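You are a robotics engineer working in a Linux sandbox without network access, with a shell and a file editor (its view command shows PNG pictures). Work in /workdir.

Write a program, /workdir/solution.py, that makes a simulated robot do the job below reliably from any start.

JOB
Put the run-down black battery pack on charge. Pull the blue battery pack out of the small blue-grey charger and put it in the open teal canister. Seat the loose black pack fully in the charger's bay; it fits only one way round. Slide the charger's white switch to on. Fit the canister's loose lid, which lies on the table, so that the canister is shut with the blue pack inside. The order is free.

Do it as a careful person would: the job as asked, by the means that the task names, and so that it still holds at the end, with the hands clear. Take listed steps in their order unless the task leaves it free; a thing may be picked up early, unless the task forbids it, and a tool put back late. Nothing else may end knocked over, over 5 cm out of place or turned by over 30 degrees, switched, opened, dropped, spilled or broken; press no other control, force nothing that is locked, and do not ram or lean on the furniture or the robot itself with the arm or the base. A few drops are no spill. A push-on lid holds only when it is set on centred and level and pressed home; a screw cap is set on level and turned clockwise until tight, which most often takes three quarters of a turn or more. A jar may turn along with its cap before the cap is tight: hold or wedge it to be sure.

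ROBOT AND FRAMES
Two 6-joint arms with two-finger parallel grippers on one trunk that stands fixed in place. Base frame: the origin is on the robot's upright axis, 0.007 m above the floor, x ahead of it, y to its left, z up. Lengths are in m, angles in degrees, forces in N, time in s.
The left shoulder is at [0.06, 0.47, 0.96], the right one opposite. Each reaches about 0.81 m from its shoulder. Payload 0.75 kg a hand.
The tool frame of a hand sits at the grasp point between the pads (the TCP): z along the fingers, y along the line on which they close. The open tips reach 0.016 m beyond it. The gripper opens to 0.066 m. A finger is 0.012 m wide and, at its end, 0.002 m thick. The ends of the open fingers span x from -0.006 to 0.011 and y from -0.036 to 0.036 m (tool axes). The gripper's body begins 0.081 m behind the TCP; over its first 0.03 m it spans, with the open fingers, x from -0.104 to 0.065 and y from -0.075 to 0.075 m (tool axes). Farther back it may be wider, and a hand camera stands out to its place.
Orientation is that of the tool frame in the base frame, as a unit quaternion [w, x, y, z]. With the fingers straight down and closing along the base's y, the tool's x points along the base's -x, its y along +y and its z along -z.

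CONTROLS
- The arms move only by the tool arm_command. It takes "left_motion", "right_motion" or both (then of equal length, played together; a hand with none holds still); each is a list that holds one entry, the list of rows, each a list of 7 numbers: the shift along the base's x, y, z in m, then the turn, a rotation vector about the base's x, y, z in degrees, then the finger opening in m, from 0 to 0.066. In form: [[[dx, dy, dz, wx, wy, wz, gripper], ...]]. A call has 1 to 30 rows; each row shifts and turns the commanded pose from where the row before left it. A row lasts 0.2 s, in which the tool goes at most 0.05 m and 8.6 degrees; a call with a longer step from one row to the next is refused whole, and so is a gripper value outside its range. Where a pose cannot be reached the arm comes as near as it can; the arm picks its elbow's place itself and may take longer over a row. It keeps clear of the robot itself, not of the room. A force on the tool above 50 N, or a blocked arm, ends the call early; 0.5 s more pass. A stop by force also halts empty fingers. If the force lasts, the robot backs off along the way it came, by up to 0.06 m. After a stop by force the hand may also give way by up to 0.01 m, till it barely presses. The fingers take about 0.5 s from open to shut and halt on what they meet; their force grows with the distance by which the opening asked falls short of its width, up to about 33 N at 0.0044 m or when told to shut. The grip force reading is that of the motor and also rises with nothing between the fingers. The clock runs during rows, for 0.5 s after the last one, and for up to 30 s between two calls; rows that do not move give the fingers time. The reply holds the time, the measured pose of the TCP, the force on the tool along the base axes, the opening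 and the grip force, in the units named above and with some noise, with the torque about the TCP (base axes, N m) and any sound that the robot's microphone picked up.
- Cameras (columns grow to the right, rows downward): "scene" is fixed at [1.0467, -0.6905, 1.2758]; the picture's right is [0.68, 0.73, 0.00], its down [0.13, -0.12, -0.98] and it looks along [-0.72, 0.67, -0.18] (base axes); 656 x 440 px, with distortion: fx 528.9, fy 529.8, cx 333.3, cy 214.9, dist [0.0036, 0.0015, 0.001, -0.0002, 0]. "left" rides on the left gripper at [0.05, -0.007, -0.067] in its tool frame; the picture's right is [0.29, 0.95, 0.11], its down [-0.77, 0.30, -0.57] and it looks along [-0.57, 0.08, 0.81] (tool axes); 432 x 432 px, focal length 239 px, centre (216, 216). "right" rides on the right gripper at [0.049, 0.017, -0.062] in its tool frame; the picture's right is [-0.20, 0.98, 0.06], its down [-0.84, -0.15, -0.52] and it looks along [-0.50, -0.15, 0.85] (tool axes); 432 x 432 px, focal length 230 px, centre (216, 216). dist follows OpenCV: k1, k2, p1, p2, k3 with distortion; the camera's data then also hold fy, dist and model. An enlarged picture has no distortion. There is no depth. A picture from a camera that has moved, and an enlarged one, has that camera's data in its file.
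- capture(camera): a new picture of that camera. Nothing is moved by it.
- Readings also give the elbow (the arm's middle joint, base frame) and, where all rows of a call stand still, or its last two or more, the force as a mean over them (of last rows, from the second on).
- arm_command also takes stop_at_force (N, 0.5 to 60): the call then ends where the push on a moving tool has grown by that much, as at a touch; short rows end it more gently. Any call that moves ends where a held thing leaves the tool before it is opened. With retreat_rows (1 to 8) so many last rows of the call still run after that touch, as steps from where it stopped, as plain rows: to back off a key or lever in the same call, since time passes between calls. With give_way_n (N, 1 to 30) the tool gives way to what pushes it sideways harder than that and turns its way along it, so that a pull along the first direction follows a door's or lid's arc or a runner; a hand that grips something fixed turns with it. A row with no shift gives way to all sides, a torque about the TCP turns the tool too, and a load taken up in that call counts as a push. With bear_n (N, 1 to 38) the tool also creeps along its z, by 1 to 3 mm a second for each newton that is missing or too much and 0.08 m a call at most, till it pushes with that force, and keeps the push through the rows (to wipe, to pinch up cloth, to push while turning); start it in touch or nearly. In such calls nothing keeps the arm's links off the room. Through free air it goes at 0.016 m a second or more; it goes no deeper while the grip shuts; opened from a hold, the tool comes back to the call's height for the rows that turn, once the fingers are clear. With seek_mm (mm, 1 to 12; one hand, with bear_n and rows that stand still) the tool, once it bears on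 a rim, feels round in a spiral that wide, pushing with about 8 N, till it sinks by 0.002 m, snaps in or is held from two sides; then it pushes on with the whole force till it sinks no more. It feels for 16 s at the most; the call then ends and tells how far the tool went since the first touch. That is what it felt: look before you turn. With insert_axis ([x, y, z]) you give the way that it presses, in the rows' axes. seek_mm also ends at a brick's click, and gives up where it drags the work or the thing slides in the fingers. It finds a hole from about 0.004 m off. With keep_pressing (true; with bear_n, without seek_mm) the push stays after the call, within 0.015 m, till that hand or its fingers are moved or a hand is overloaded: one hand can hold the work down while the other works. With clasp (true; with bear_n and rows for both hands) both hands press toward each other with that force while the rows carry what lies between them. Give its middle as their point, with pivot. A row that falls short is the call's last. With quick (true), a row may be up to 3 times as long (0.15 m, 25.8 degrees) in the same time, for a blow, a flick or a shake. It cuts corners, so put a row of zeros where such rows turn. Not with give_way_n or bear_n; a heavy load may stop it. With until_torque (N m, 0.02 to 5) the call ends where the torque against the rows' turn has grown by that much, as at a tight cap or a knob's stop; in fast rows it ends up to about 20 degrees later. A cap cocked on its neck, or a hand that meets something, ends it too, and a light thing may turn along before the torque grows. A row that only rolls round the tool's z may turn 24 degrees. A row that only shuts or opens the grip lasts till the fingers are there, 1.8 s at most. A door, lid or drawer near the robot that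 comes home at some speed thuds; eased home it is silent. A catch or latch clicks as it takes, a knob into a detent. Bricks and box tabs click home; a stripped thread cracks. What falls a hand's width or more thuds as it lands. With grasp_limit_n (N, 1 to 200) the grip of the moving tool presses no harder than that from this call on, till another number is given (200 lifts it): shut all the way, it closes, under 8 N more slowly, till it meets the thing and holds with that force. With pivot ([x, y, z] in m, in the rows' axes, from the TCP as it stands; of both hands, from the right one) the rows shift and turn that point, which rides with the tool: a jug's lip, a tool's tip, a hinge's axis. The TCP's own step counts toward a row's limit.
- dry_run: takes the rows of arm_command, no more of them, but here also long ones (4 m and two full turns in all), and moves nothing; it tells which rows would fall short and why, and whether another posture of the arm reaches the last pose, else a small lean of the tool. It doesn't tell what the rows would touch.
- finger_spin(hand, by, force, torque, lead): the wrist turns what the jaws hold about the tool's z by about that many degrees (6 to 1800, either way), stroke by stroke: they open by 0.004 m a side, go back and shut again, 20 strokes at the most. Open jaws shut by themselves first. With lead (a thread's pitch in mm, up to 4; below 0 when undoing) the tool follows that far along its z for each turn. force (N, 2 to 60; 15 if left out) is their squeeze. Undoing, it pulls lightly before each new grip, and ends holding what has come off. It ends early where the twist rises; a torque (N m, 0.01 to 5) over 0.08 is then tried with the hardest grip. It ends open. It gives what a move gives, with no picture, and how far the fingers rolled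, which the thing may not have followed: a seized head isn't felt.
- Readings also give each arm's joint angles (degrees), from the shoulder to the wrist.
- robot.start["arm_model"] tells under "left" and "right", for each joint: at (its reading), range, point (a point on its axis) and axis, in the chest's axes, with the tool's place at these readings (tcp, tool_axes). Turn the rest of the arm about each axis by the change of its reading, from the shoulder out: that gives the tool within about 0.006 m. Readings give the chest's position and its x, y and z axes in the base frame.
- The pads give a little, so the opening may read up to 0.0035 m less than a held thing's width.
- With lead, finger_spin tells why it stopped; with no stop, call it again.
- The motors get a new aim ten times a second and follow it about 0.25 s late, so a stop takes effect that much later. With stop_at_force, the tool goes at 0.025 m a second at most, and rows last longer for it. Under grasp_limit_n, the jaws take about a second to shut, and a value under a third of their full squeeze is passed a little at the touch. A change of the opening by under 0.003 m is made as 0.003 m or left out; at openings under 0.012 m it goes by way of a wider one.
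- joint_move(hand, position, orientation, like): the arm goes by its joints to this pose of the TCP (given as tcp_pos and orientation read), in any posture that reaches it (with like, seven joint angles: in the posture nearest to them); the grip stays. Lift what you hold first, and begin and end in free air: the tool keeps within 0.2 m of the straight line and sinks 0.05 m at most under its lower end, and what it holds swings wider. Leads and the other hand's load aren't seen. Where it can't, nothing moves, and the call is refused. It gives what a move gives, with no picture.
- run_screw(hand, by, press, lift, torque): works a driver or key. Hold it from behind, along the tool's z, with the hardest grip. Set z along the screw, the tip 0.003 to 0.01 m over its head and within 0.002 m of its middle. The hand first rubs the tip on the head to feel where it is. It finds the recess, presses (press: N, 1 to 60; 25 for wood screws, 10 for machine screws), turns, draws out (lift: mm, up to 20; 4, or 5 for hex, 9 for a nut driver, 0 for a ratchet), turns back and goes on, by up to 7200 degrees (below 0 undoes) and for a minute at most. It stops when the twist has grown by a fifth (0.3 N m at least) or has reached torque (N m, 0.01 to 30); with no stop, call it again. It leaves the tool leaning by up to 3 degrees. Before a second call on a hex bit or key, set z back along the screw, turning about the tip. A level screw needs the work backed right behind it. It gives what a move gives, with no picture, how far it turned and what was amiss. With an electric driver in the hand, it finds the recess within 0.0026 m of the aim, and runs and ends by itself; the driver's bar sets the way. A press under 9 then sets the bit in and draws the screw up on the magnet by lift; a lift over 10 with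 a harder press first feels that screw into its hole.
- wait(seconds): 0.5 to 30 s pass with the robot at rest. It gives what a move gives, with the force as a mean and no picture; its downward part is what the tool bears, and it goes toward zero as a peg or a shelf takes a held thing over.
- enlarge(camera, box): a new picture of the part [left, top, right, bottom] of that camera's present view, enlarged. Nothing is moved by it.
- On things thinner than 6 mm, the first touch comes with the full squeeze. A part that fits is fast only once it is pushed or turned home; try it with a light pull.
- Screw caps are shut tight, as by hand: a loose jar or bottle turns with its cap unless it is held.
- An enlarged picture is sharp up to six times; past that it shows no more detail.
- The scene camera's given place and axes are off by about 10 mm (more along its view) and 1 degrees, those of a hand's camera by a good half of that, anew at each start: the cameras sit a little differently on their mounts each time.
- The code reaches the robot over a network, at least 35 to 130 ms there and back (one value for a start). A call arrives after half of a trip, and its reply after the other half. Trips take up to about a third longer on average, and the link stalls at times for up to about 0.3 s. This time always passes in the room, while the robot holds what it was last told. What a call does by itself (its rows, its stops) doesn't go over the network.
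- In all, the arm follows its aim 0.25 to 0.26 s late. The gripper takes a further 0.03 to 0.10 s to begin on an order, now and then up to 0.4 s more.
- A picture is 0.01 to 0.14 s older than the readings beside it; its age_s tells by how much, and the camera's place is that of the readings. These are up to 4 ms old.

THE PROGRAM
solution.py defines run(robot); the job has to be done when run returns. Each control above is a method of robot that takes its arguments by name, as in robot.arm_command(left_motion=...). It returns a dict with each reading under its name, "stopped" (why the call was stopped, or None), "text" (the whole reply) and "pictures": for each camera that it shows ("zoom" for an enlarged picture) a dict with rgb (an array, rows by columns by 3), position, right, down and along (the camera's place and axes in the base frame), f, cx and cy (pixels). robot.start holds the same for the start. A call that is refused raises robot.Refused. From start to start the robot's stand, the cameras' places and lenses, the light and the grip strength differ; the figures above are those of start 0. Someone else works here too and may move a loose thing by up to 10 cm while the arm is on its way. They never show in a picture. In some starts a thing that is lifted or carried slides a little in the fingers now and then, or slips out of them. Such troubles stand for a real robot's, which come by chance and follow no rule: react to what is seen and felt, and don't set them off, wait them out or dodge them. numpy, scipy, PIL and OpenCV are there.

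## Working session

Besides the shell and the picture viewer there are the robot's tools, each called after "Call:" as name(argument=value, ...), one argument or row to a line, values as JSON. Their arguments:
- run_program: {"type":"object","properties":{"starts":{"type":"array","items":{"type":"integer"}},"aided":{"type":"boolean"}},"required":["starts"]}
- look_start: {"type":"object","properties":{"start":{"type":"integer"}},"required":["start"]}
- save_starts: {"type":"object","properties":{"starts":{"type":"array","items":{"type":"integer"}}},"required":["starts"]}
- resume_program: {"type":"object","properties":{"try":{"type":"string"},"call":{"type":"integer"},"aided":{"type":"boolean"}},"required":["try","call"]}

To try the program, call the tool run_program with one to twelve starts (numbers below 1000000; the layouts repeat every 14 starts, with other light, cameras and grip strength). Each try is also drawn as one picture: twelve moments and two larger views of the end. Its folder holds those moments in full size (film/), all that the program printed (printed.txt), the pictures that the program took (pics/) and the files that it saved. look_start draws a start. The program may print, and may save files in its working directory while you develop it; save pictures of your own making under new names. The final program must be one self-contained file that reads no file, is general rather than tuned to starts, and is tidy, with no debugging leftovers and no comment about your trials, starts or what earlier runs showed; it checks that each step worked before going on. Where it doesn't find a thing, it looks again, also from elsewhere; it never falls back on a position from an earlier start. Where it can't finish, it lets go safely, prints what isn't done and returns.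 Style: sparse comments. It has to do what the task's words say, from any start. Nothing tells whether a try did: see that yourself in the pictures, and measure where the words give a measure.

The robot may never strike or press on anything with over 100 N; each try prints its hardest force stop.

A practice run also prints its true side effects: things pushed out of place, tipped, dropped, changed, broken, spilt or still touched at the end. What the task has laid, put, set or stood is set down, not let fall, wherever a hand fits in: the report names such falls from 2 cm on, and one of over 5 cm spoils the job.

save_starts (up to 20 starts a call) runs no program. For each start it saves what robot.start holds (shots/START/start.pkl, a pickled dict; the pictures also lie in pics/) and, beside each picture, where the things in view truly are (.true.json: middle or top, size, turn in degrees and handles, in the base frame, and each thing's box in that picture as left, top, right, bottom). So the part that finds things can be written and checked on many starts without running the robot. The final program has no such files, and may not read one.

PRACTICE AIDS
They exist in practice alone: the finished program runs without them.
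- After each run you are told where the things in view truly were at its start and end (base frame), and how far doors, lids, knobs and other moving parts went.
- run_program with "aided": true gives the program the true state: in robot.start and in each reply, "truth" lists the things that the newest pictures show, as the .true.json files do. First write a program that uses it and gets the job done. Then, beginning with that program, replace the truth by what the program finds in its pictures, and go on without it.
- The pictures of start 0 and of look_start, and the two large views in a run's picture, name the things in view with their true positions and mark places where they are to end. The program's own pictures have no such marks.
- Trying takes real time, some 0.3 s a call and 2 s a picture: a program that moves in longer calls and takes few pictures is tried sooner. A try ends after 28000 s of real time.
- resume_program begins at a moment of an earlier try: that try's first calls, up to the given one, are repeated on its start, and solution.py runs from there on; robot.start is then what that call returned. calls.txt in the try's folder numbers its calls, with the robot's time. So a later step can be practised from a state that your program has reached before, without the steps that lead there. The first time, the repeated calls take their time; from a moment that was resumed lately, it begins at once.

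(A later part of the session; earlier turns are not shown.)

```bash
cd /workdir && cat src/30_hand.py src/40_things.py
```

```text
# ---------------------------------------------------------------- the arms

HAND_BODY = np.vstack([Box(low, high, 0).skin() for low, high in [
    ((-0.02, -0.075, -0.105), (0.02, 0.075, -0.081)), ((-0.035, -0.035, -0.23), (0.03, 0.035, -0.081)),
    ((-0.104, -0.025, -0.135), (-0.04, 0.025, -0.09)), ((0.04, -0.025, -0.085), (0.066, 0.025, -0.056))]])


class Fingers:
    """The fingers' edges and volume in the tool frame."""

    # start (x, y from the pad, distance from the tip), direction, length
    LINES = [((0.0065, 0, 0), (0.208, 0.08, 1), 0.04), ((-0.0036, 0, 0), (-0.321, 0.08, 1), 0.05),
             ((0.0065, 0.0017, 0), (0.208, 0.415, 1), 0.033), ((-0.0036, 0, 0), (1, 0, 0), 0.01),
             ((0.0007, 0.0015, 0.0184), (0.214, 0.08, 1), 0.025), ((0.0007, 0.0015, 0.0184), (-0.33, 0.08, 1), 0.03)]
    # distance from the tip, x from and to, y from and to
    SECTIONS = [(0, -0.0036, 0.0065, 0, 0.002), (0.045, -0.018, 0.016, 0.0036, 0.02), (0.065, -0.025, 0.029, 0.005, 0.026)]

    def __init__(self, opening):
        self.tip = np.array([0, opening / 2, -TIP])

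    def edges(self, eye):
        rows = []
        for side, (start, way, length) in itertools.product((-1, 1), self.LINES):
            a, d = (self.tip + start) * [1, side, -1], np.multiply(way, [1, side, -1])
            rows.append(edge_rows(line(a + 0.001 * d, a + (length - 0.001) * d, 20 if length > 0.02 else 8), unit(d), 1.0))
        return np.vstack(rows)

    def pieces(self):
        for side, pair in itertools.product((-1, 1), zip(self.SECTIONS, self.SECTIONS[1:])):
            yield (self.tip + [(x, y, s[0]) for s in pair for x in s[1:3] for y in s[3:]]) * [1, side, -1]


def locate_fingers(views, opening):
    """Where the fingers truly are in the tool frame as it is read; the views are given in that frame."""
    fingers = Fingers(opening)
    e = fingers.edges(None)[::3]
    field = cv2.GaussianBlur(sum(edge_field(view.tone) for view in views), (0, 0), 2)
    axis = np.arange(-0.012, 0.0121, 0.001)
    shifts = np.array(list(itertools.product(axis, axis, 1.5 * axis))) @ views[0].pose.R.T
    d = views[0].project(e[:, :3] + 1e-4 * e[:, 3:6]) - views[0].project(e[:, :3])
    phase = 2 * np.arctan2(-d[:, 0], d[:, 1])
    seen = sample(field, views[0].project(shifts[:, None] + e[:, :3]))
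    score = seen[..., 0] @ np.cos(phase) + seen[..., 1] @ np.sin(phase)
    fits = []
    for _ in range(4):
        shift = shifts[score.argmax()]
        fits.append(fit(views, fingers, Pose(shift), [0.005] * 3 + [0.5] * 3))
        score[np.linalg.norm(shifts - shift, axis=1) < 0.003] = -1
    return max(fits, key=lambda f: f.score)


def hand_points(opening):
    """Points all over the hand, in the tool frame."""
    fingers = [piece[:4] + s * (piece[4:] - piece[:4]) for piece in Fingers(opening).pieces() for s in np.linspace(0, 1, 7)]
    return np.vstack([HAND_BODY, *fingers])


def by_tips(point, R):
    """The tool pose that puts the middle between the fingertips at a point."""
    return Pose(point - R @ [0.0014, 0, TIP], R)


def attitude(azimuth, lean, bank=0):
    """Fingers pointing down and out toward `azimuth`, the camera on their upper side."""
    return about(Z, azimuth) @ about(X, bank) @ about(Y, -lean) @ np.diag([1.0, -1, -1])


class Arm:
    """An arm whose joints sag, stick and read a little off; it learns all three as it works."""

    # how far the command has to lead a joint that turns backward, and one that turns forward
    LEAD = np.radians([[-0.15, -2.8, -0.8, -0.14, -0.45, -0.12], [0.15, -0.3, 0.1, 0.14, 0.1, 0.12]])
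    JITTER = np.radians([0.08, 0.17, 0.33, 0.18, 0.28, 0.2])
    STIFFNESS = np.array([100, 265, 227, 25, 37, 10])  # N m / rad
    LEAST_BEND = np.radians(22)

    def __init__(self, robot, side):
        self.robot, self.side = robot, side
        model = robot.start["arm_model"][side]
        chest = Pose(robot.start["chest position"], np.transpose(robot.start["chest axes"]))
        self.joints = [i for i, (low, high) in enumerate(model["range"]) if high > low]
        self.zero = np.radians(model["at"])[self.joints]
        self.limits = np.radians(model["range"])[self.joints] + np.radians([4, -4])
        self.limits[2, 0] = self.LEAST_BEND
        self.points = chest(model["point"])[self.joints]
        self.axes = unit(np.array(model["axis"])[self.joints]) @ chest.R.T
        self.skews = np.array([np.cross(np.eye(3), axis) for axis in self.axes])
        self.tool = chest @ Pose(model["tcp"], Rotation.from_matrix(np.transpose(model["tool_axes"])).as_matrix())
        self.shoulder, self.outward = self.points[1], np.sign(self.points[1, 1])
        self.offsets = np.zeros(9)  # of the six joint readings, then of the camera's turn on its mount
        self.lead, self.doubt = self.LEAD.copy(), np.array([self.JITTER, self.JITTER]) ** 2
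        self.way = np.zeros(6, int)
        self.asked, self.pressing, self.adrift = OPEN, 0, True
        self.mount, self.mount_score = Pose(), 0
        self.heard = []
        self.take(robot.start)
        self.home = self.aim = self.q
        self.finger_views = [self.in_tool_frame(robot.start["pictures"][side])]
        self.on_tool = self.finger_views[0].pose

    def take(self, reply):
        w, x, y, z = reply[f"{self.side}_orientation"]
        self.read = Pose(reply[f"{self.side}_tcp_pos"], Rotation.from_quat([x, y, z, w]).as_matrix())
        self.q = self.solve(self.read, np.radians(reply[f"{self.side}_joint angles"])[self.joints], true=False)
        self.force = np.array(reply[f"{self.side}_contact_force"])
        self.opening = reply[f"{self.side}_opening"]
        self.heard += [text for text in reply["text"].split("\n") if text.startswith("heard")]

    def has_heard(self, sound):
        return any(sound in text for text in self.heard)

    def chain(self, q, true=True):
        """The tool's pose, true or as read, its Jacobian and the joints' places."""
        R, t, axes, points = np.eye(3), np.zeros(3), [], []
        for axis, point, K, a in zip(self.axes, self.points, self.skews, q - self.zero + true * self.offsets[:6]):
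            axes.append(R @ axis)
            points.append(R @ point + t)
            R = R @ (np.eye(3) + np.sin(a) * K + (1 - np.cos(a)) * K @ K)
            t = points[-1] - R @ point
        tool, axes, points = Pose(t, R) @ self.tool, np.array(axes), np.array(points)
        return tool, np.hstack([np.cross(axes, tool.p - points), axes]).T, points

    @property
    def pose(self):
        return self.chain(self.q)[0]

    def solve(self, target, q, true=True):
        q = q.copy()
        for _ in range(30):
            tool, J, _ = self.chain(q, true)
            error = np.r_[target.p - tool.p, rotvec(target.R @ tool.R.T)]
            if np.abs(error).max() < 1e-5:
                break
            step = np.linalg.solve(J.T @ J + 1e-5 * np.eye(6), J.T @ error)
            q += step * min(1, 0.4 / np.abs(step).max())
            q[2] = max(q[2], 0.1)
        return q

    def posture(self, target):
        """Joint angles for a pose, with the elbow up and the wrist bent down, or None."""
        wrist = target.p - target.R[:, 2] * np.linalg.norm(self.tool.p - self.points[4])
        if np.linalg.norm(wrist - self.shoulder) > np.linalg.norm(np.diff(self.points[[1, 2, 4]], axis=0), axis=1).sum():
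            return None
        bearing = heading(wrist - self.shoulder) - heading(self.points[4] - self.shoulder)
        seed = np.r_[self.zero[0] + np.radians(bearing) * self.axes[0, 2], np.radians([20, 70, 0, 70, 0])]
        tool, J, _ = self.chain(seed)
        rest = target.R @ (swing(tool.R[:, 2], target.R[:, 2]) @ tool.R).T
        seed[5] = rotvec(rest) @ target.R[:, 2] * np.sign(J[3:, 5] @ tool.R[:, 2])
        q = self.solve(target, seed)
        q[5] = np.radians(wrap(np.degrees(q[5])))
        allowed = np.all((q > self.limits[:, 0]) & (q < self.limits[:, 1]))
        return q if allowed and np.linalg.norm(self.chain(q)[0].p - target.p) < 0.001 else None

    def reaches(self, target):
        return self.posture(target) is not None

    def raised(self, q, height):
        """The posture with the hand swung up from the shoulder by about that much."""
        J = self.chain(q)[1]
        swung = np.array([0, -1, 0, 0, J[3:, 1] @ J[3:, 4], 0])
        return q + swung * height / max(J[2] @ swung, 0.3)

    def straight(self, target, step, q=None):
        q = self.q if q is None else q
        start = self.chain(q)[0]
        shift, spin = target.p - start.p, rotvec(target.R @ start.R.T)
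        n = int(max(np.linalg.norm(shift) / step, np.linalg.norm(spin) / min(0.1, step * 12))) + 1
        path = []
        for s in np.arange(1, n + 1) / n:
            q = self.solve(Pose(start.p + s * shift, turn(s * spin) @ start.R), q)
            path.append(q)
        return path

    def sweep(self, a, b):
        """A path on which all joints turn together, easing in and out."""
        n = int(np.max(np.abs(b - a) / np.radians([2.2, 2.2, 4, 6, 6, 6]))) + 2
        return [a + (b - a) * s * s * (3 - 2 * s) for s in np.arange(1, n + 1) / n]

    def command(self, aims, openings, rest=1):
        """Takes the commanded pose through joint aims; False if the arm stopped short."""
        aims = np.array([self.aim, *aims])
        aims[1:, 2] = np.maximum(aims[1:, 2], np.radians(16))
        poses, rows = [self.chain(q, true=False)[0] for q in aims], []
        for a, b, opening in zip(poses, poses[1:], openings):
            shift, spin = b.p - a.p, np.degrees(rotvec(b.R @ a.R.T))
            n = int(max(np.linalg.norm(shift) / 0.048, np.linalg.norm(spin) / 8.3)) + 1
            rows += [np.r_[shift / n, spin / n, opening].tolist()] * n
        self.asked = float(openings[-1])
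        rows += [[0.0] * 6 + [self.asked]] * rest
        for i in range(0, len(rows), 30):
            reply = self.robot.arm_command(**{f"{self.side}_motion": [rows[i:i + 30]]})
            self.take(reply)
            if reply["stopped"] or "out of reach" in reply["text"]:
                self.aim, self.pressing, self.adrift = self.q, 0, True
                return False
        self.aim = aims[-1]
        return True

    def anchor(self):
        """Rows are relative and a stop loses track of the commanded pose; a joint move in free air sets it anew."""
        aim, like = self.q + self.LEAD.mean(0), np.zeros(7)
        like[self.joints] = np.degrees(aim)
        pose = self.chain(aim, true=False)[0]
        try:
            reply = self.robot.joint_move(hand=self.side, position=pose.p.tolist(), like=like.tolist(),
                                          orientation=np.roll(Rotation.from_matrix(pose.R).as_quat(), 1).tolist())
        except self.robot.Refused:
            return
        self.take(reply)
        self.aim, self.adrift = aim, bool(reply["stopped"])

    def follow(self, path, opening=None, press=None):
        """Runs a joint path, leading each joint by its sag and friction.

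        With `press` the hand is taken to be in touch, and bears down with that many newtons by the path's end.
        """
        start, turned, aims = self.q, self.q, []
        for q, force in zip(path, np.linspace(self.pressing, press or 0, len(path) + 1)[1:]):
            moving = np.abs(q - turned) > 0.4 * self.JITTER
            self.way, turned = np.where(moving, q > turned, self.way), np.where(moving, q, turned)
            give = -force * self.chain(q)[1][2] / self.STIFFNESS
            aims.append(q + self.way.choose(self.lead) + give)
        self.pressing = press or 0
        if not self.command(aims, np.linspace(self.asked, self.asked if opening is None else opening, len(path) + 1)[1:]):
            raise Trouble("the arm was stopped")
        self.doubt += (self.JITTER * (0.15 + 1.5 * np.linalg.norm((self.q - start)[1:5]))) ** 2
        if press is None and not self.adrift:
            for j in np.flatnonzero(turned != start):
                self.learn((self.way[j], j), self.aim[j] - self.q[j], self.JITTER[j])

    def learn(self, slot, lead, jitter):
        spread = self.doubt[slot] + jitter ** 2
        gain, most = self.doubt[slot] / spread, 3 * np.sqrt(spread)
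        self.lead[slot] += gain * np.clip(lead - self.lead[slot], -most, most)
        self.doubt[slot] *= 1 - gain

    def move(self, target, step=0.008, **how):
        self.follow(self.straight(target, step), **how)

    def settle(self, target, within=0.0015, tries=4):
        for attempt in range(tries):
            self.move(target)
            miss = np.linalg.norm((self.pose.p - target.p) * [1, 1, 0.6])
            if miss < within and np.linalg.norm(rotvec(target.R @ self.pose.R.T)) < 15 * within:
                break
            if attempt and miss > 0.008:
                raise Trouble("something is in the hand's way")

    def touch_down(self, height):
        """Lowers the hand till it rests on something, which it should with the tool at about that height."""
        start = self.pose
        for beyond in (0.001, 0.004, 0.007, 0.01):
            before = self.pose.p[2]
            self.move(start.shifted(min(height - beyond - start.p[2], -0.003) * Z), 0.003, press=0)
            if self.pose.p[2] > height - beyond + 0.004 or (beyond > 0.001 and self.pose.p[2] > before - 0.0012):
                break

    def bear(self, force):
        self.follow([self.q] * (int(abs(force - self.pressing) / 5) + 1), press=force)

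    def lift(self, height):
        if self.pressing:
            self.bear(0)
        target = self.pose.shifted(height * Z)
        path = self.straight(target, 0.004) if self.reaches(target) else self.sweep(self.q, self.raised(self.q, height))
        self.follow(path)

    def grip(self, opening):
        self.command([self.aim], [opening])

    def in_tool_frame(self, picture):
        view = View(picture)
        view.pose = self.read.inv() @ view.pose
        return view

    def look(self):
        view = self.in_tool_frame(self.robot.capture(camera=self.side)["pictures"][self.side])
        if self.opening > OPEN - 0.001 and (len(self.finger_views) < 4 or self.mount_score < 0.6):
            self.finger_views.append(copy.copy(view))
            fingers = locate_fingers(self.finger_views[-4:], self.opening)
            self.mount, self.mount_score = fingers.inv(), fingers.score
        self.on_tool = view.pose = self.mount @ view.pose
        view.hidden = np.max([view.outline(piece, 4) for piece in Fingers(self.opening).pieces()], 0)
        view.pose = self.camera
        return view

    @property
    def camera(self):
        return self.pose @ Pose(R=turn(self.offsets[6:])) @ self.on_tool

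    def sensitivity(self, point):
        """How the seen pose of a thing at `point` changes with the offsets."""
        tool, J, points = self.chain(self.q)
        axes, points = np.vstack([J[3:].T, tool.R.T]), np.vstack([points, [tool.p] * 3])
        return np.hstack([np.cross(axes, point - points), axes]).T


# ---------------------------------------------------------------- the things

PACK_SIZE = np.array([0.024, 0.046, 0.03])
BAY = np.array([0.02, 0, 0.0337])  # foot of a seated pack in the charger's frame, whose x points to its rear
DECK, COLLAR = 0.0297, 0.0377
SWITCH_OFF, SWITCH_TRAVEL = np.array([-0.028, -0.012, 0.037]), 0.014
CAN_RADIUS, CAN_HEIGHT, CAN_FLOOR = 0.053, 0.135, 0.004
LID_RADIUS, SKIRT, KNOB, LID_HEIGHT = 0.0555, 0.015, 0.039, 0.044


def blueness(rgb):
    red, green, blue = np.moveaxis(rgb.astype(float) + 8, -1, 0)
    return (green > 1.2 * red) & (blue > 1.35 * red) & (blue > 1.05 * green)


def pack_box(foot=(0, 0, 0), size=PACK_SIZE, **weights):
    return Box(foot - size * [0.5, 0.5, 0], foot + size * [0.5, 0.5, 1], 0.002, **weights)


def switch_box(slid=0.0, **weights):
    middle, half = SWITCH_OFF - slid * Y, np.array([0.008, 0.007, 0.007])
    return Box(middle - half, middle + half, 0.002, **weights)


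def charger_model(*more):
    return Model(Box([-0.05, -0.05, 0], [0.05, 0.05, DECK], 0.0035),
                 Box([0.0045, -0.0267, DECK - 0.001], [0.0355, 0.0267, COLLAR], 0.001, weight=0.5), *more)


PACK = Model(pack_box())
CANISTER = Model(Tube([(CAN_RADIUS - 0.0005, 0), (CAN_RADIUS - 0.0005, CAN_HEIGHT)]))
LID = Model(Round([(LID_RADIUS, 0.0005), (LID_RADIUS, SKIRT - 0.002), (0.053, 0.0165), (0.03, 0.024)]),
            Round([(0.008, 0.034), (0.0107, 0.037), (0.0107, 0.041), (0.008, LID_HEIGHT)], count=24))


class Table:
    """Where things stand, estimated in one Kalman filter with the table's height and the arms' offsets."""

    def __init__(self, arms, names):
        self.slots = {arm: np.arange(9) + 9 * i + 1 for i, arm in enumerate(arms)}
        self.slots.update({name: np.arange(4) + 4 * i + 19 for i, name in enumerate(names)})  # x, y, yaw, size error
        offsets = np.radians([0.5, 1, 1, 2.2, 2, 2, 0.4, 0.4, 0.4])
        self.doubt = np.diag(np.r_[1, offsets, offsets, np.tile([0, 0, 0, 0.012], len(names))] ** 2)
        self.state = np.zeros(len(self.doubt))
        for i, arm in enumerate(arms):
            arm.offsets = self.state[9 * i + 1:9 * i + 10]
        self.known = set()

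    @property
    def height(self):
        return self.state[0]

    def __getitem__(self, name):
        x, y, yaw, _ = self.state[self.slots[name]]
        return Pose([x, y, self.height], turn(yaw * Z))

    def put(self, name, pose):
        self.state[self.slots[name][:3]] = *pose.p[:2], np.radians(pose.yaw)
        self.known.add(name)
        self.loosen(name)

    def loosen(self, name):
        slots = self.slots[name][:3]
        self.doubt[slots, slots] += np.array([0.1, 0.1, 1]) ** 2

    def see(self, arm, name, pose, period):
        """Takes in a sighting of a thing that looks the same every `period` degrees; False if it cannot be right."""
        own, mine, eye = self.slots[name], self.slots[arm], arm.camera.p
        H = np.zeros((6, len(self.state)))
        H[:, mine] = arm.sensitivity(pose.p)
        H[[0, 1, 5, 2], [*own[:3], 0]] = -1
        H[:3, own[3]] = eye - pose.p
        tilt = 0.3 if period == 360 else 2.5
        noise = 0.5 * pose.spread + np.diag(np.r_[[0.0004] * 3, np.radians([tilt, tilt, 0.3 if period else 1000])] ** 2)
        state, doubt = self.state.copy(), self.doubt.copy()
        for moved in ((False, True) if name in self.known else (True,)):
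            if moved:
                state[own[:3]] = *pose.p[:2], np.radians(pose.yaw)
                doubt[own[:3], own[:3]] += np.array([0.1, 0.1, 1]) ** 2
            x, y, yaw, size = state[own]
            error = np.r_[eye + (np.array([x, y, state[0]]) - eye) * (1 + size) - pose.p,
                          rotvec(swing(pose.R[:, 2], Z))[:2], np.radians(wrap(np.degrees(yaw) - pose.yaw, period or 1))]
            weight = np.linalg.inv(H @ doubt @ H.T + noise)
            self.surprise = error @ weight @ error
            if self.surprise < (40 if moved else 20):
                gain = doubt @ H.T @ weight
                self.state[:], self.doubt = state + gain @ error, doubt - gain @ H @ doubt
                self.known.add(name)
                return True
        return False

    def drift(self, arm):
        mine = self.slots[arm]
        self.doubt[mine, mine] += np.radians([0.03, 0.04, 0.06, 0.1, 0.1, 0.1, 0.02, 0.02, 0.02]) ** 2
```

```bash
cd /workdir && cat src/50_bench.py
```

```text
# ---------------------------------------------------------------- seeing things and getting about

class Bench:
    """Keeps track of the things and moves the working arm among them."""

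    # height of the edges to search by, and the turn after which a thing looks the same
    KINDS = {"canister": (CAN_HEIGHT, 0), "charger": (DECK, 360), "lid": (0.008, 0), "blue": (0.03, 180), "black": (0.03, 180)}
    SLACK = [0.01, 0.01, 0.01, 2.5, 2.5, 5]

    def __init__(self, robot):
        self.robot = robot
        self.arms = [Arm(robot, side) for side in ("right", "left")]
        self.arm = min(self.arms, key=lambda arm: round(abs(arm.pose.p[1]), 2))
        self.table = Table(self.arms, self.KINDS)
        self.models = {"canister": CANISTER, "charger": charger_model(pack_box(BAY), switch_box()),
                       "lid": LID, "blue": PACK, "black": PACK}
        self.held = self.grasp = self.view = None

    def merit(self, name, pose, share):
        """How well a fitted pose is borne out by the newest picture, which has to show that share of its edges."""
        view = self.view
        if pose.count < share * self.models[name].edges(pose.inv()(view.pose.p))[:, 6].sum():
            return 0
        if name in ("blue", "black"):
            box = self.models[name].parts[0]
            grid = np.dstack([*np.meshgrid(*[np.linspace(-0.65, 0.65, 9)] * 2), np.ones((9, 9))])
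            top = view.project(pose(box.mid + box.half * grid))
            if (blueness(sample(view.rgb, top)).mean() > 0.35) != (name == "blue"):
                return 0
            return pose.score - 0.03 * max(np.median(np.abs(np.diff(sample(view.tone, top).mean(2), 2, 0))) - 4, 0)
        return pose.score

    def best_fit(self, name, guesses, slack, share=0.55):
        model, merit = self.models[name], lambda pose: self.merit(name, pose, share)
        fits = sorted((fit(self.view, model, guess, slack) for guess in guesses), key=merit, reverse=True)
        fits = [polish(self.view, model, Pose(f.p, about(Z, f.yaw)), slack, f) for f in fits[:2] if merit(f) > 0.3]
        return max((f for f in fits if merit(f) > 0.7), key=merit, default=None)

    def hunt(self, name, heights):
        """Searches the whole of the newest picture for a thing standing at one of these heights."""
        view, (level, period), guesses = self.view, self.KINDS[name], []
        yaws = {0: [0], 180: np.arange(-90, 90, 10), 360: np.arange(-45, 45, 6)}[period]
        for height in heights:
            centre = view.at_height(view.c * [1, 0.8], height)
            radius = 0.85 * np.linalg.norm(centre - view.pose.p)
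            guesses += search(view, self.models[name], centre, level, radius, yaws, keep=6 if period == 180 else 2)
        if period == 360:
            guesses = [guess @ Pose(R=about(Z, yaw)) for guess in guesses for yaw in (0, 90, 180, 270)]
        return self.best_fit(name, guesses, self.SLACK if self.table.known else [0.02, 0.02, 0.02, 4, 4, 6])

    def regard_load(self):
        """Measures how the held thing sits in the fingers."""
        view, model = copy.copy(self.view), self.models[self.held]
        view.pose = self.arm.pose.inv() @ view.pose
        slack = [0.003, 0.001, 0.003, 2, 8, 2]
        best = polish(view, model, self.grasp, slack, enough=0.8)
        if best.score < 0.7:
            starts = [self.grasp.shifted([dx, 0, dz]) for dx in np.arange(-3, 4) * 0.003 for dz in (-0.005, 0, 0.005)]
            first = max([best] + [fit(view, model, self.grasp, slack, start) for start in starts], key=lambda f: f.score)
            best = polish(view, model, self.grasp, slack, first)
        if best.score > 0.55:
            self.grasp = best

    def look(self, *wanted):
        """Takes a picture, refreshes all known things in it and searches it for the wanted ones. Gives those seen."""
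        arm, table, seen = self.arm, self.table, set()
        view = self.view = arm.look()
        table.drift(arm)
        if self.held:
            self.regard_load()
            view.hidden |= view.outline((arm.pose @ self.grasp)(self.models[self.held].corners()), 6)
        for searching in (False, True):
            for name in (wanted if searching else [n for n in self.KINDS if n in table.known]):
                if name in seen:
                    continue
                if not searching:
                    pose = self.best_fit(name, [table[name]], self.SLACK, 0.3 if name in wanted else 0.55)
                elif table.known:
                    pose = self.hunt(name, [table.height])
                else:
                    pose = self.hunt(name, view.pose.p[2] - np.geomspace(0.24, 0.48, 9))
                if pose and table.see(arm, name, pose, self.KINDS[name][1]):
                    seen.add(name)
                    view.hidden |= view.outline(pose(self.models[name].corners()), 1)
                    view.pose = arm.camera
        return seen

    def look_at(self, point, distance, *wanted, aside=12):
        """Looks down at a point from about that far away, or from as near to there as the arm gets."""
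        arm, options = self.arm, []
        bearing = heading(point - arm.shoulder)
        for back, lean, more in itertools.product(np.arange(0, 0.3, 0.03), range(30, 61, 6), (0, 12)):
            R = attitude(bearing + (aside + more) * arm.outward, lean)
            eye = point - R @ [-0.25, 0, 0.97] * distance - back * about(Z, bearing) @ X
            options.append(Pose(eye - R @ arm.on_tool.p, R))
        spot = next((pose for pose in options if self.room(pose) > 0.03 and arm.reaches(pose)), None)
        if spot is None:
            return set()
        self.travel(spot)
        return self.look(*wanted)

    def find(self, name, near=None):
        """Looks for a thing from here, then from above its last place, then all round that."""
        centre = self.table[name].p if near is None else near
        if name in self.look(name):
            return
        for dx, dy, aside in ((0, 0, 12), (0, -0.12, 12), (0, 0.12, 12), (-0.1, 0, 40), (0.12, 0, 40), (0, -0.25, 25), (0, 0.25, 25)):
            if name in self.look_at(centre + [dx, dy, 0], 0.34, name, aside=aside):
                return
        raise Trouble(f"cannot find the {name}")

    def survey(self):
        """Finds the charger from the height at which the hands start, then the other things round it."""
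        others = [name for name in self.KINDS if name not in ("charger", "blue")]
        for (x, y), arm in itertools.product(((0.42, 0.2), (0.45, 0.45), (0.38, 0.03)), sorted(self.arms, key=lambda a: a is not self.arm)):
            point = np.array([x, y * arm.outward, arm.chain(arm.home)[0].p[2]])
            azimuth = heading(point - arm.shoulder) + 25 * arm.outward
            spot = next(filter(arm.reaches, (Pose(point, attitude(azimuth, lean)) for lean in range(38, 70, 6))), None)
            if spot:
                self.use(arm)
                self.travel(spot)
                if self.look("charger"):
                    break
        else:
            raise Trouble("cannot find the charger")
        self.look(*others)
        for name in others:
            if name not in self.table.known:
                self.find(name, near=self.table["charger"].p - 0.1 * X + 0.12 * self.arm.outward * Y)

    def use(self, arm):
        if arm is not self.arm:
            self.park()
            self.arm = arm

    def park(self):
        arm = self.arm
        place = [arm.shoulder[0] + 0.26, arm.shoulder[1], arm.chain(arm.home)[0].p[2] + 0.03]
        self.travel(Pose(place, attitude(25 * arm.outward, 25)))

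    def room(self, pose, opening=None, skip=(), load=None):
        """The least distance from the hand and its load to the table and the things on it."""
        points = hand_points(self.arm.opening if opening is None else opening)
        if load is None and self.held and self.held not in skip:
            load = self.grasp(self.models[self.held].skin())
        points = pose(points if load is None else np.vstack([points, load]))
        gaps = [self.models[name].gap(self.table[name].inv()(points)) for name in self.table.known if name not in skip]
        return min([2 * (points[:, 2].min() - self.table.height), *gaps])

    def choose(self, options, opening=None, skip=(), rise=0.012):
        """Of poses listed best first, the first in reach with ample room, or else the one with most; None if none."""
        most, choice = 0.0, None
        for pose in options:
            room = self.room(pose, opening, skip)
            if room > most + 0.002 and self.arm.reaches(pose.shifted(rise * Z)) and self.arm.reaches(pose):
                most, choice = room, pose
                if room > 0.014:
                    break
        return choice

    def above(self, pose, height):
        q = self.arm.posture(pose)
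        if q is None:
            raise Trouble("a place is out of reach")
        straight_up = pose.shifted(height * Z)
        return straight_up if self.arm.reaches(straight_up) else self.arm.chain(self.arm.raised(q, height))[0]

    def approach(self, name, plan, height=0.045):
        """Hovers over the pose that `plan` gives for a thing, following the thing if it has been moved."""
        for attempt in range(6):
            target = plan()
            if target is None:
                raise Trouble(f"no room for the hand at the {name}")
            hover = self.above(target, height)
            if attempt and np.linalg.norm(hover.p - self.arm.pose.p) < 0.012 and abs(wrap(hover.yaw - self.arm.pose.yaw)) < 8:
                return target
            self.travel(hover)
            self.find(name)
        raise Trouble(f"the {name} keeps moving")

    def travel(self, target):
        """Goes to a pose by the lowest way that keeps clear of everything."""
        arm = self.arm
        goal = arm.posture(target)
        if goal is None:
            raise Trouble("a place is out of reach")
        if arm.adrift:
            arm.anchor()
        ends, best = [(pose.p, self.room(pose)) for pose in (arm.pose, target)], (-np.inf, None)
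        for first, last in sorted(itertools.product((0, 0.04, 0.09, 0.15, 0.22), repeat=2), key=sum):
            stops = [arm.q, arm.raised(arm.q, first), arm.raised(goal, last), goal]
            path = [q for a, b in zip(stops, stops[1:]) if np.any(a != b) for q in arm.sweep(a, b)]
            poses = [arm.chain(q)[0] for q in path]
            spare = min(self.room(pose) - min([0.03] + [room - 0.003 + 0.2 * np.linalg.norm(pose.p - p) for p, room in ends])
                        for pose in poses)
            best = max(best, (spare, path), key=lambda option: option[0])
            if spare > 0:
                break
        if best[0] < -0.02:
            raise Trouble("the way is not clear")
        arm.follow(best[1])
```

```bash
cd /workdir && cat src/60_job.py; cat dev.py; cat b.sh pp.sh ss.sh
```

```text
# ---------------------------------------------------------------- the job

class Job(Bench):
    def nearest_arm(self, name):
        return min(self.arms, key=lambda arm: np.linalg.norm(arm.shoulder - self.table[name].p))

    def bearing(self, name):
        return heading(self.table[name].p - self.arm.shoulder)

    def side(self):
        """To which side of the arm's plane the hand points; to change that, the wrist has to roll right round."""
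        pose = self.arm.pose
        return np.sign(wrap(heading(pose.R[:, 0]) - heading(pose.p - self.arm.shoulder)))

    def hold(self, name, pose):
        self.held, self.grasp = name, self.arm.pose.inv() @ pose
        self.table.known.discard(name)

    def pick(self, name, grasps, width, opening=OPEN):
        arm = self.arm
        if name not in self.table.known:
            self.find(name)
        target = self.approach(name, lambda: self.choose(grasps(self.table[name]), OPEN, skip=[name]))
        arm.move(target.shifted(0.012 * Z), opening=opening)
        arm.settle(target)
        arm.grip(0)
        if not -0.006 < arm.opening - width < 0.003:
            raise Trouble(f"the fingers missed the {name}")
        self.hold(name, self.table[name])
        arm.lift(0.015)
        self.look()

    def let_go(self, opening=OPEN, height=0.04):
        self.arm.grip(opening)
        self.held = None
        self.arm.lift(height)
        if opening < OPEN:
            self.arm.grip(OPEN)

    def set_down(self, target):
        arm = self.arm
        arm.move(target.shifted(0.01 * Z))
        arm.touch_down(target.p[2])
        self.table.put(self.held, arm.pose @ self.grasp)
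        self.let_go()

    def press_home(self, forces):
        """Bears down harder and harder till the held thing snaps in."""
        arm = self.arm
        with contextlib.suppress(Trouble):
            for force in forces:
                if not arm.has_heard("snap"):
                    arm.bear(force)
        arm.bear(0)
        return arm.has_heard("snap")

    def over_collar(self, lean):
        """Fingers astride the pack in the bay, their tips on the charger behind it."""
        charger = self.table["charger"]
        toe = [0.047, 0, max(DECK, COLLAR - 0.0115 / np.tan(np.radians(lean + 17.8)))]
        R = charger.R @ attitude(0, lean)
        return Pose(charger(toe) - R @ [-0.0036, 0, TIP], R)

    def pull_blue(self, attempt):
        """The fingertips hold the light charger down while the fingers lever the pack out."""
        self.use(self.nearest_arm("charger"))
        arm, force = self.arm, min(16 + 3 * attempt, 21)

        def plan():
            return self.over_collar(next((a + 8 for a in range(23, 47) if arm.reaches(self.over_collar(a))), 54))

        target = self.approach("charger", plan)
        arm.move(target.shifted(0.014 * Z), opening=0.06)
        arm.settle(target.shifted(0.007 * Z), 0.002)
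        arm.grip(0)
        width = arm.opening
        if not -0.009 < width - PACK_SIZE[1] < -0.002:
            raise Trouble("the fingers missed the blue pack")
        arm.grip(width + 0.0035)
        arm.touch_down(target.p[2])
        arm.bear(force)
        arm.grip(0)
        if arm.opening > width + 0.002:
            raise Trouble("a finger is caught on the charger")
        grip_point = arm.pose.inv()(self.table["charger"](BAY + [0.011, 0, 0.014]))
        for _ in range(4):
            if not arm.has_heard("pop"):
                pose = arm.pose
                arm.move(pose.turned(about(pose.R[:, 1], -2), pose([0, 0, TIP])), press=force)
        arm.bear(0)
        if not arm.has_heard("pop"):
            raise Trouble("the blue pack does not come out")
        self.hold("blue", Pose(arm.pose(grip_point), about(Z, arm.pose.yaw + 180)) @ Pose([-0.011, 0, -0.014]))
        self.models["charger"] = charger_model(switch_box())
        arm.lift(0.03)
        self.look()

    def across(self, pack):
        """Grasps across the pack near one end, which leave the hand narrow enough for the canister."""
        least = angle(self.way_in(1)[-1].R[:, 2], -Z) - 6
        for lean, way in itertools.product((least, least + 8, least + 16), (1, -1)):
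            yield pack @ by_tips(np.array([0, 0.013 * way, PACK_SIZE[2] - 0.009]), attitude(90 * way, lean))

    def spot_for_blue(self):
        charger, bearing, most, choice = self.table["charger"], self.bearing("charger"), 0, None
        for x, y, aside in itertools.product((-0.12, -0.15, -0.1, -0.18), (-0.02, 0, -0.04, 0.02, -0.07, 0.05, -0.1), (20, 35, 50, -20)):
            place = Pose(charger([x, y, 0]), about(Z, bearing + aside * self.arm.outward))
            target = place @ self.grasp.inv()
            room = self.room(target.shifted(0.01 * Z), OPEN)
            again = room > most + 0.002 and self.arm.reaches(target) and self.choose(self.across(place), OPEN, skip=["blue"])
            if again:
                room = min(room, self.room(again, OPEN, skip=["blue"]))
                if room > most + 0.002:
                    most, choice = room, target
                if room > 0.018:
                    break
        return choice

    def way_in(self, side):
        """Poses that lead the fingers down the middle of the canister, as upright and as deep as the hand goes."""
        canister, azimuth, way = self.table["canister"], self.bearing("canister") + 14 * side, []

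        def pose(height, lean):
            inside = np.clip((CAN_HEIGHT - height) / np.cos(np.radians(lean)), 0, 0.065)
            tips = canister.p + about(Z, azimuth) @ [0.004 + inside * np.sin(np.radians(lean)), 0, height]
            return by_tips(tips, attitude(azimuth, lean))

        for height in np.arange(CAN_HEIGHT + 0.05, 0.03, -0.005):
            best = next(filter(self.arm.reaches, (pose(height, lean) for lean in range(14, 56))), None)
            if best is None or CANISTER.gap(canister.inv()(best(HAND_BODY))) < 0.002:
                break
            way.append(best)
        if len(way) < 15:
            raise Trouble("the canister is out of reach")
        return way

    def stow_blue(self, attempt):
        arm = self.arm
        if self.held and arm.opening > 0.035:
            self.set_down(self.approach("black", self.spot_for_blue, 0.09))
        if not self.held:
            self.pick("blue", self.across, PACK_SIZE[0], 0.045)
        side = self.side()
        self.approach("canister", lambda: self.way_in(side)[0], 0)
        way = self.way_in(side)
        postures = [arm.posture(pose) for pose in way]
        arm.follow(postures[1:-6:2])
        arm.settle(way[-6])
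        arm.follow(postures[-5:], press=0)
        arm.grip(arm.opening + 0.005)
        self.held = None
        arm.follow(postures[:-6:-1] + postures[-6::-2], press=0)
        arm.grip(OPEN)
        self.look("canister")

    def by_ends(self, pack, lean):
        return pack @ by_tips(np.array([0.005, 0, 0.013]), attitude(0, lean))

    def end_grasps(self, pack):
        charger = self.table["charger"]
        least = next((a for a in range(30, 50, 2) if self.arm.reaches(self.by_ends(charger @ Pose(BAY + 0.03 * Z), a - 4))), 50)
        turns = sorted((0, 180), key=lambda a: abs(wrap(pack.yaw + a - charger.yaw)))
        return [self.by_ends(pack @ Pose(R=about(Z, a)), least + more) for a in turns for more in (0, -4, 8)]

    def seat_black(self, attempt):
        """One corner goes in first and is slid into the bay's corner, which guides the rest."""
        self.use(self.nearest_arm("charger"))
        arm, table = self.arm, self.table
        if not self.held:
            self.pick("black", self.end_grasps, PACK_SIZE[1])

        def seated():
            return table["charger"] @ Pose(BAY) @ self.grasp.inv()

        arm.move(self.approach("charger", seated, 0.035).shifted(0.014 * Z))
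        self.look("charger")
        charger = table["charger"]
        toward = np.array([-1, np.sign(charger.inv()(arm.shoulder)[1]), 0])
        corner, slide = charger(BAY + toward * PACK_SIZE / 2), charger.R @ toward * 0.0025
        tilted = seated().turned(turn(charger.R @ np.radians([-5 * toward[1], -7, 0])), corner)
        arm.settle(tilted.shifted(0.008 * Z - slide))
        arm.heard.clear()
        arm.touch_down(tilted.p[2] + 0.002)
        rest = (arm.pose.p[2] - tilted.p[2]) * Z
        arm.move(tilted.shifted(0.8 * slide + rest), 0.0015, press=4)
        arm.move(seated().shifted(0.2 * slide + rest), 0.0015, press=4)
        if not self.press_home((9, 15, 21, 30)[:3 + attempt]):
            raise Trouble("the black pack does not snap in")
        self.models["charger"] = charger_model(pack_box(BAY), switch_box())
        self.let_go()
        self.look("charger")

    def switch_on(self, attempt):
        """One finger goes behind the switch and one against the charger's side, so that the charger stays put."""
        self.use(self.nearest_arm("charger"))
        arm, table = self.arm, self.table

        def squeezes():
            for skew, lean in itertools.product((0, 6, 12, 18), range(30, 47, 4)):
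                R = attitude(-skew * arm.outward, lean, 20)
                yield table["charger"] @ by_tips(np.array([SWITCH_OFF[0] + 0.001 - 0.0004 * skew * arm.outward, -0.0275, DECK]), R)

        target = self.approach("charger", lambda: self.choose(squeezes(), OPEN, skip=["charger"]))
        arm.move(target.shifted(0.02 * Z), opening=0.058)
        arm.settle(target)
        arm.heard.clear()
        with contextlib.suppress(Trouble):
            arm.move(target.shifted(table["charger"].R @ [0, -SWITCH_TRAVEL / 2, 0]), 0.002, opening=0.037, press=0)
        for opening in (0.0335, 0.03):
            if not arm.has_heard("click"):
                arm.grip(opening)
        self.let_go(0.045)
        self.models["charger"] = charger_model(pack_box(BAY), switch_box(SWITCH_TRAVEL))
        self.look("charger")

    def knob_grasps(self, lid):
        for lean, aside, side in itertools.product(range(30, 61, 3), (12, 8, 18, 25, 33, 42), (1, -1)):
            R = attitude(self.bearing("lid") + aside * side * self.arm.outward, lean)
            yield by_tips(lid(KNOB * Z) + 0.008 * R[:, 2], R)

    def shut_canister(self, attempt):
        if not self.held:
            self.use(self.nearest_arm("lid"))
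            self.pick("lid", self.knob_grasps, 0.0215, 0.04)
        arm, table, side = self.arm, self.table, self.side()

        def shut():
            pose = Pose(table["canister"]((CAN_HEIGHT - 0.014) * Z)) @ self.grasp.inv()
            spin = about(Z, self.bearing("canister") + 15 * side - heading(pose.R[:, 0]))
            return pose.turned(spin, table["canister"].p)

        self.approach("canister", lambda: shut().shifted(about(Z, self.bearing("canister")) @ [-0.06, 0, 0.02]), 0.04)
        self.travel(self.above(shut(), 0.035))
        arm.settle(shut().shifted(0.02 * Z))
        arm.heard.clear()
        arm.touch_down(shut().p[2] + 0.003)
        if not self.press_home((6, 12, 18, 28)[:3 + attempt]):
            raise Trouble("the lid does not snap on")
        self.let_go()
        self.look()

    def recover(self):
        arm = self.arm
        if self.held:
            arm.grip(0)
            if arm.opening < 0.012:
                self.table.put(self.held, arm.pose @ self.grasp)
                self.table.known.discard(self.held)
                self.held = None
        if not self.held:
            arm.grip(OPEN)
        arm.lift(0.03)

    def work(self):
        self.survey()
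        for step in (self.pull_blue, self.stow_blue, self.seat_black, self.switch_on, self.shut_canister):
            for attempt in range(3):
                try:
                    step(attempt)
                    break
                except Trouble:
                    self.recover()
            else:
                raise Trouble("gave up")
        self.park()


def run(robot):
    Job(robot).work()


# ---- development hooks
import pickle as _pk, time as _time
np.set_printoptions(precision=4, suppress=True, linewidth=200)
_LOG = []; _CAL = []; _ST = {'truth': {}, 't': 0}
def dbg(*a): print(f"[{_ST['t']:.0f}|{_ST.get('n',0)}]", *a)
def true(name): return _ST['truth'].get(name)
def tshow(*names):
    for n in names:
        t = true(n)
        if t: dbg('  TRUE', n, t['centre'], t.get('yaw'), t.get('tilt'), t.get('now', ''))
class _R:
    def __init__(s, r): s.r = r; s.start = r.start; s.Refused = r.Refused; s.note(r.start)
    def note(s, x):
        for t in x.get('truth') or []: _ST['truth'][t['name']] = t
        _ST['t'] = x.get('t', _ST['t']); _ST['x'] = x
    def __getattr__(s, k):
        def f(**kw):
            x = getattr(s.r, k)(**kw); _ST['n'] = _ST.get('n', 0) + 1; s.note(x)
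            if k not in ('capture', 'enlarge'):
                extra = [l for l in x['text'].split('\n') if not l.startswith(('left_', 'right_', 'chest', 't:', 'stops so far')) and 'joints allow' not in l]
                if extra: dbg('  !!', ' | '.join(extra)[:260])
            else: _ST['pic'] = list(x['pictures'].values())[0]
            return x
        return f
_look = Arm.look
def _look2(s):
    v = _look(s); v.id = len(_LOG)
    _LOG.append(dict(pic=_ST['pic'], side=s.side, q=s.q, read=(s.read.p, s.read.R), tool=(s.pose.p, s.pose.R), cam=(v.pose.p, v.pose.R), opening=s.opening, truth=list(_ST['truth'].values()), t=_ST['t'], n=_ST['n'], fits=[]))
    return v
Arm.look = _look2
_NM = {'charger': 'battery charger', 'canister': 'canister', 'lid': 'lid', 'blue': 'blue battery pack', 'black': 'black battery pack', 'switch': 'charger switch'}
def mm(v): return (np.asarray(v) * 1e3).round(1)
_see = Table.see
def _see2(s, arm, name, pose, period):
    _LOG[-1]['fits'].append((name, (arm.camera.inv() @ pose).p, (arm.camera.inv() @ pose).R, pose.score))
    ok = _see(s, arm, name, pose, period); t = true(_NM[name])
    _ST['line'] += f" {name[:5]} {pose.score:.2f}/{s.surprise:.0f}" + ('' if ok else ' REJECTED') + (str(mm(s[name].p - [*t['centre'][:2], t['foot_top_z'][0]]).round().astype(int)) if t and ok else '')
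    return ok
Table.see = _see2
_blook = Bench.look
def _blook2(s, *w):
    _ST['line'] = ''; r = _blook(s, *w); dbg(f'  look#{len(_LOG) - 1}', ','.join(w), ':', _ST['line']); return r
Bench.look = _blook2
_reg = Bench.regard_load
def _reg2(s):
    g = s.grasp; _reg(s); h = s.grasp; P = s.arm.pose @ h; c = s.arm.camera.inv() @ P
    _LOG[-1]['fits'].append((s.held, c.p, c.R, getattr(h, 'score', 0)))
    _ST['line'] += ' HELD ' + ('lost' if h is g else f"{h.score:.2f} d{mm(h.p - g.p)} r{np.degrees(rotvec(h.R @ g.R.T)).round(1)} tilt {P.tilt:.0f}/{(true(_NM[s.held]) or {}).get('tilt')}")
Bench.regard_load = _reg2
def rel(a, b):
    a, b = true(_NM[a]), true(_NM[b])
    if not a or not b: return ''
    return f"{mm(about(Z, -b['yaw'] - 90) @ np.subtract(a['centre'], b['centre'])).round().astype(int)} {'now ' + str(a['now']) if 'now' in a else 'yaw %.0f' % wrap(a['yaw'] - b['yaw'])} tilt {a.get('tilt')}/{b.get('tilt')} @{mm(b['centre']).astype(int)}"
_PAIR = dict(pull_blue=('blue', 'charger'), stow_blue=('blue', 'canister'), seat_black=('black', 'charger'), switch_on=('switch', 'charger'), shut_canister=('lid', 'canister'))
def _trace(cls, name):
    f = getattr(cls, name)
    def g(s, *a, **k):
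        _ST['mv'] = ''
        try: return f(s, *a, **k)
        finally:
            x = f"{_ST['mv']}" if isinstance(a[0], Pose) else mm(s.pose.p[2] - a[0]) if name == 'touch_down' else round(a[0], 4)
            dbg(' ', name, x, f"o{s.opening * 1e3:.1f} z{s.pose.p[2] * 1e3:.1f} L{angle(s.pose.R[:, 2], -Z):.0f} F{s.force[2]:.0f}", rel(*_ST['pair']) if 'pair' in _ST else '')
    setattr(cls, name, g)
for _n in ('settle', 'touch_down', 'bear', 'lift', 'grip'): _trace(Arm, _n)
_mv = Arm.move
def _mv2(s, t, *a, **k):
    _mv(s, t, *a, **k); _ST['mv'] = _ST.get('mv', '') + str(mm(s.pose.p - t.p).round().astype(int))
Arm.move = _mv2
_FOL = []; _fo = Arm.follow
def _fo2(s, path, opening=None, press=None):
    e = dict(side=s.side, q0=s.q, aim0=s.aim, path=np.array(path), press=press, held=s.opening < 0.05, n=_ST.get('n'))
    _fo(s, path, opening, press); T, J, pts = s.chain(s.q); _FOL.append(dict(e, q=s.q, aim=s.aim, way=s.way, J=J, pts=pts, T=(T.p, T.R)))
    if press and np.any(path[-1] != e['q0']): dbg('  pressmove', press, mm(s.pose.p - s.chain(path[-1])[0].p), f"o{s.opening * 1e3:.1f} L{angle(s.pose.R[:, 2], -Z):.1f} F{s.force.round()}", rel(*_ST['pair']))
Arm.follow = _fo2
def _step(name):
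    f = getattr(Job, name)
    def g(s, *a):
        _ST['pair'] = _PAIR[name]; dbg('STEP', name)
        try: return f(s, *a)
        except Trouble as e: dbg('TROUBLE', e); raise
    g.__name__ = name; setattr(Job, name, g)
if 'Job' in globals():
    for _n in _PAIR: _step(_n)
_run = run
def run(robot):
    t0 = _time.process_time()
    try: _run(_R(robot))
    except Trouble as e: dbg('ENDED', e)
    except Exception as e:
        import traceback; dbg('CRASH', repr(e), [(f.name, f.lineno) for f in traceback.extract_tb(e.__traceback__)][-5:])
    finally:
        _pk.dump(_LOG, open('log.pkl', 'wb')); _pk.dump(_FOL, open('fol.pkl', 'wb')); dbg('cpu', round(_time.process_time() - t0, 1), 'pics', len(_LOG)); print(' ' * 2500 + '.')
cat src/*.py ${1:-/dev/null} dev.py > solution.py && python3 -c "import solution"
for d in $(ls -d runs/$1*/); do echo "== $d"; grep -v '^\s*\.\?$' $d/printed.txt | sed 's/np.float64//g' | tr -s ' ' | cut -c1-${2:-200}; done
# short summary of the last (or given) run
R=${1:-$(ls runs | tail -1 | cut -c1-3)}
for d in $(ls -d runs/$R*/); do echo "== $d"; grep -a "TROUBLE\|CRASH\|ENDED\|stopped\|out of reach\|lost\|REJECTED\|cpu\|thud\|Not done\|CHECK" $d/printed.txt | tr -s ' ' | cut -c1-${2:-150} | head -${3:-14}; done
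```

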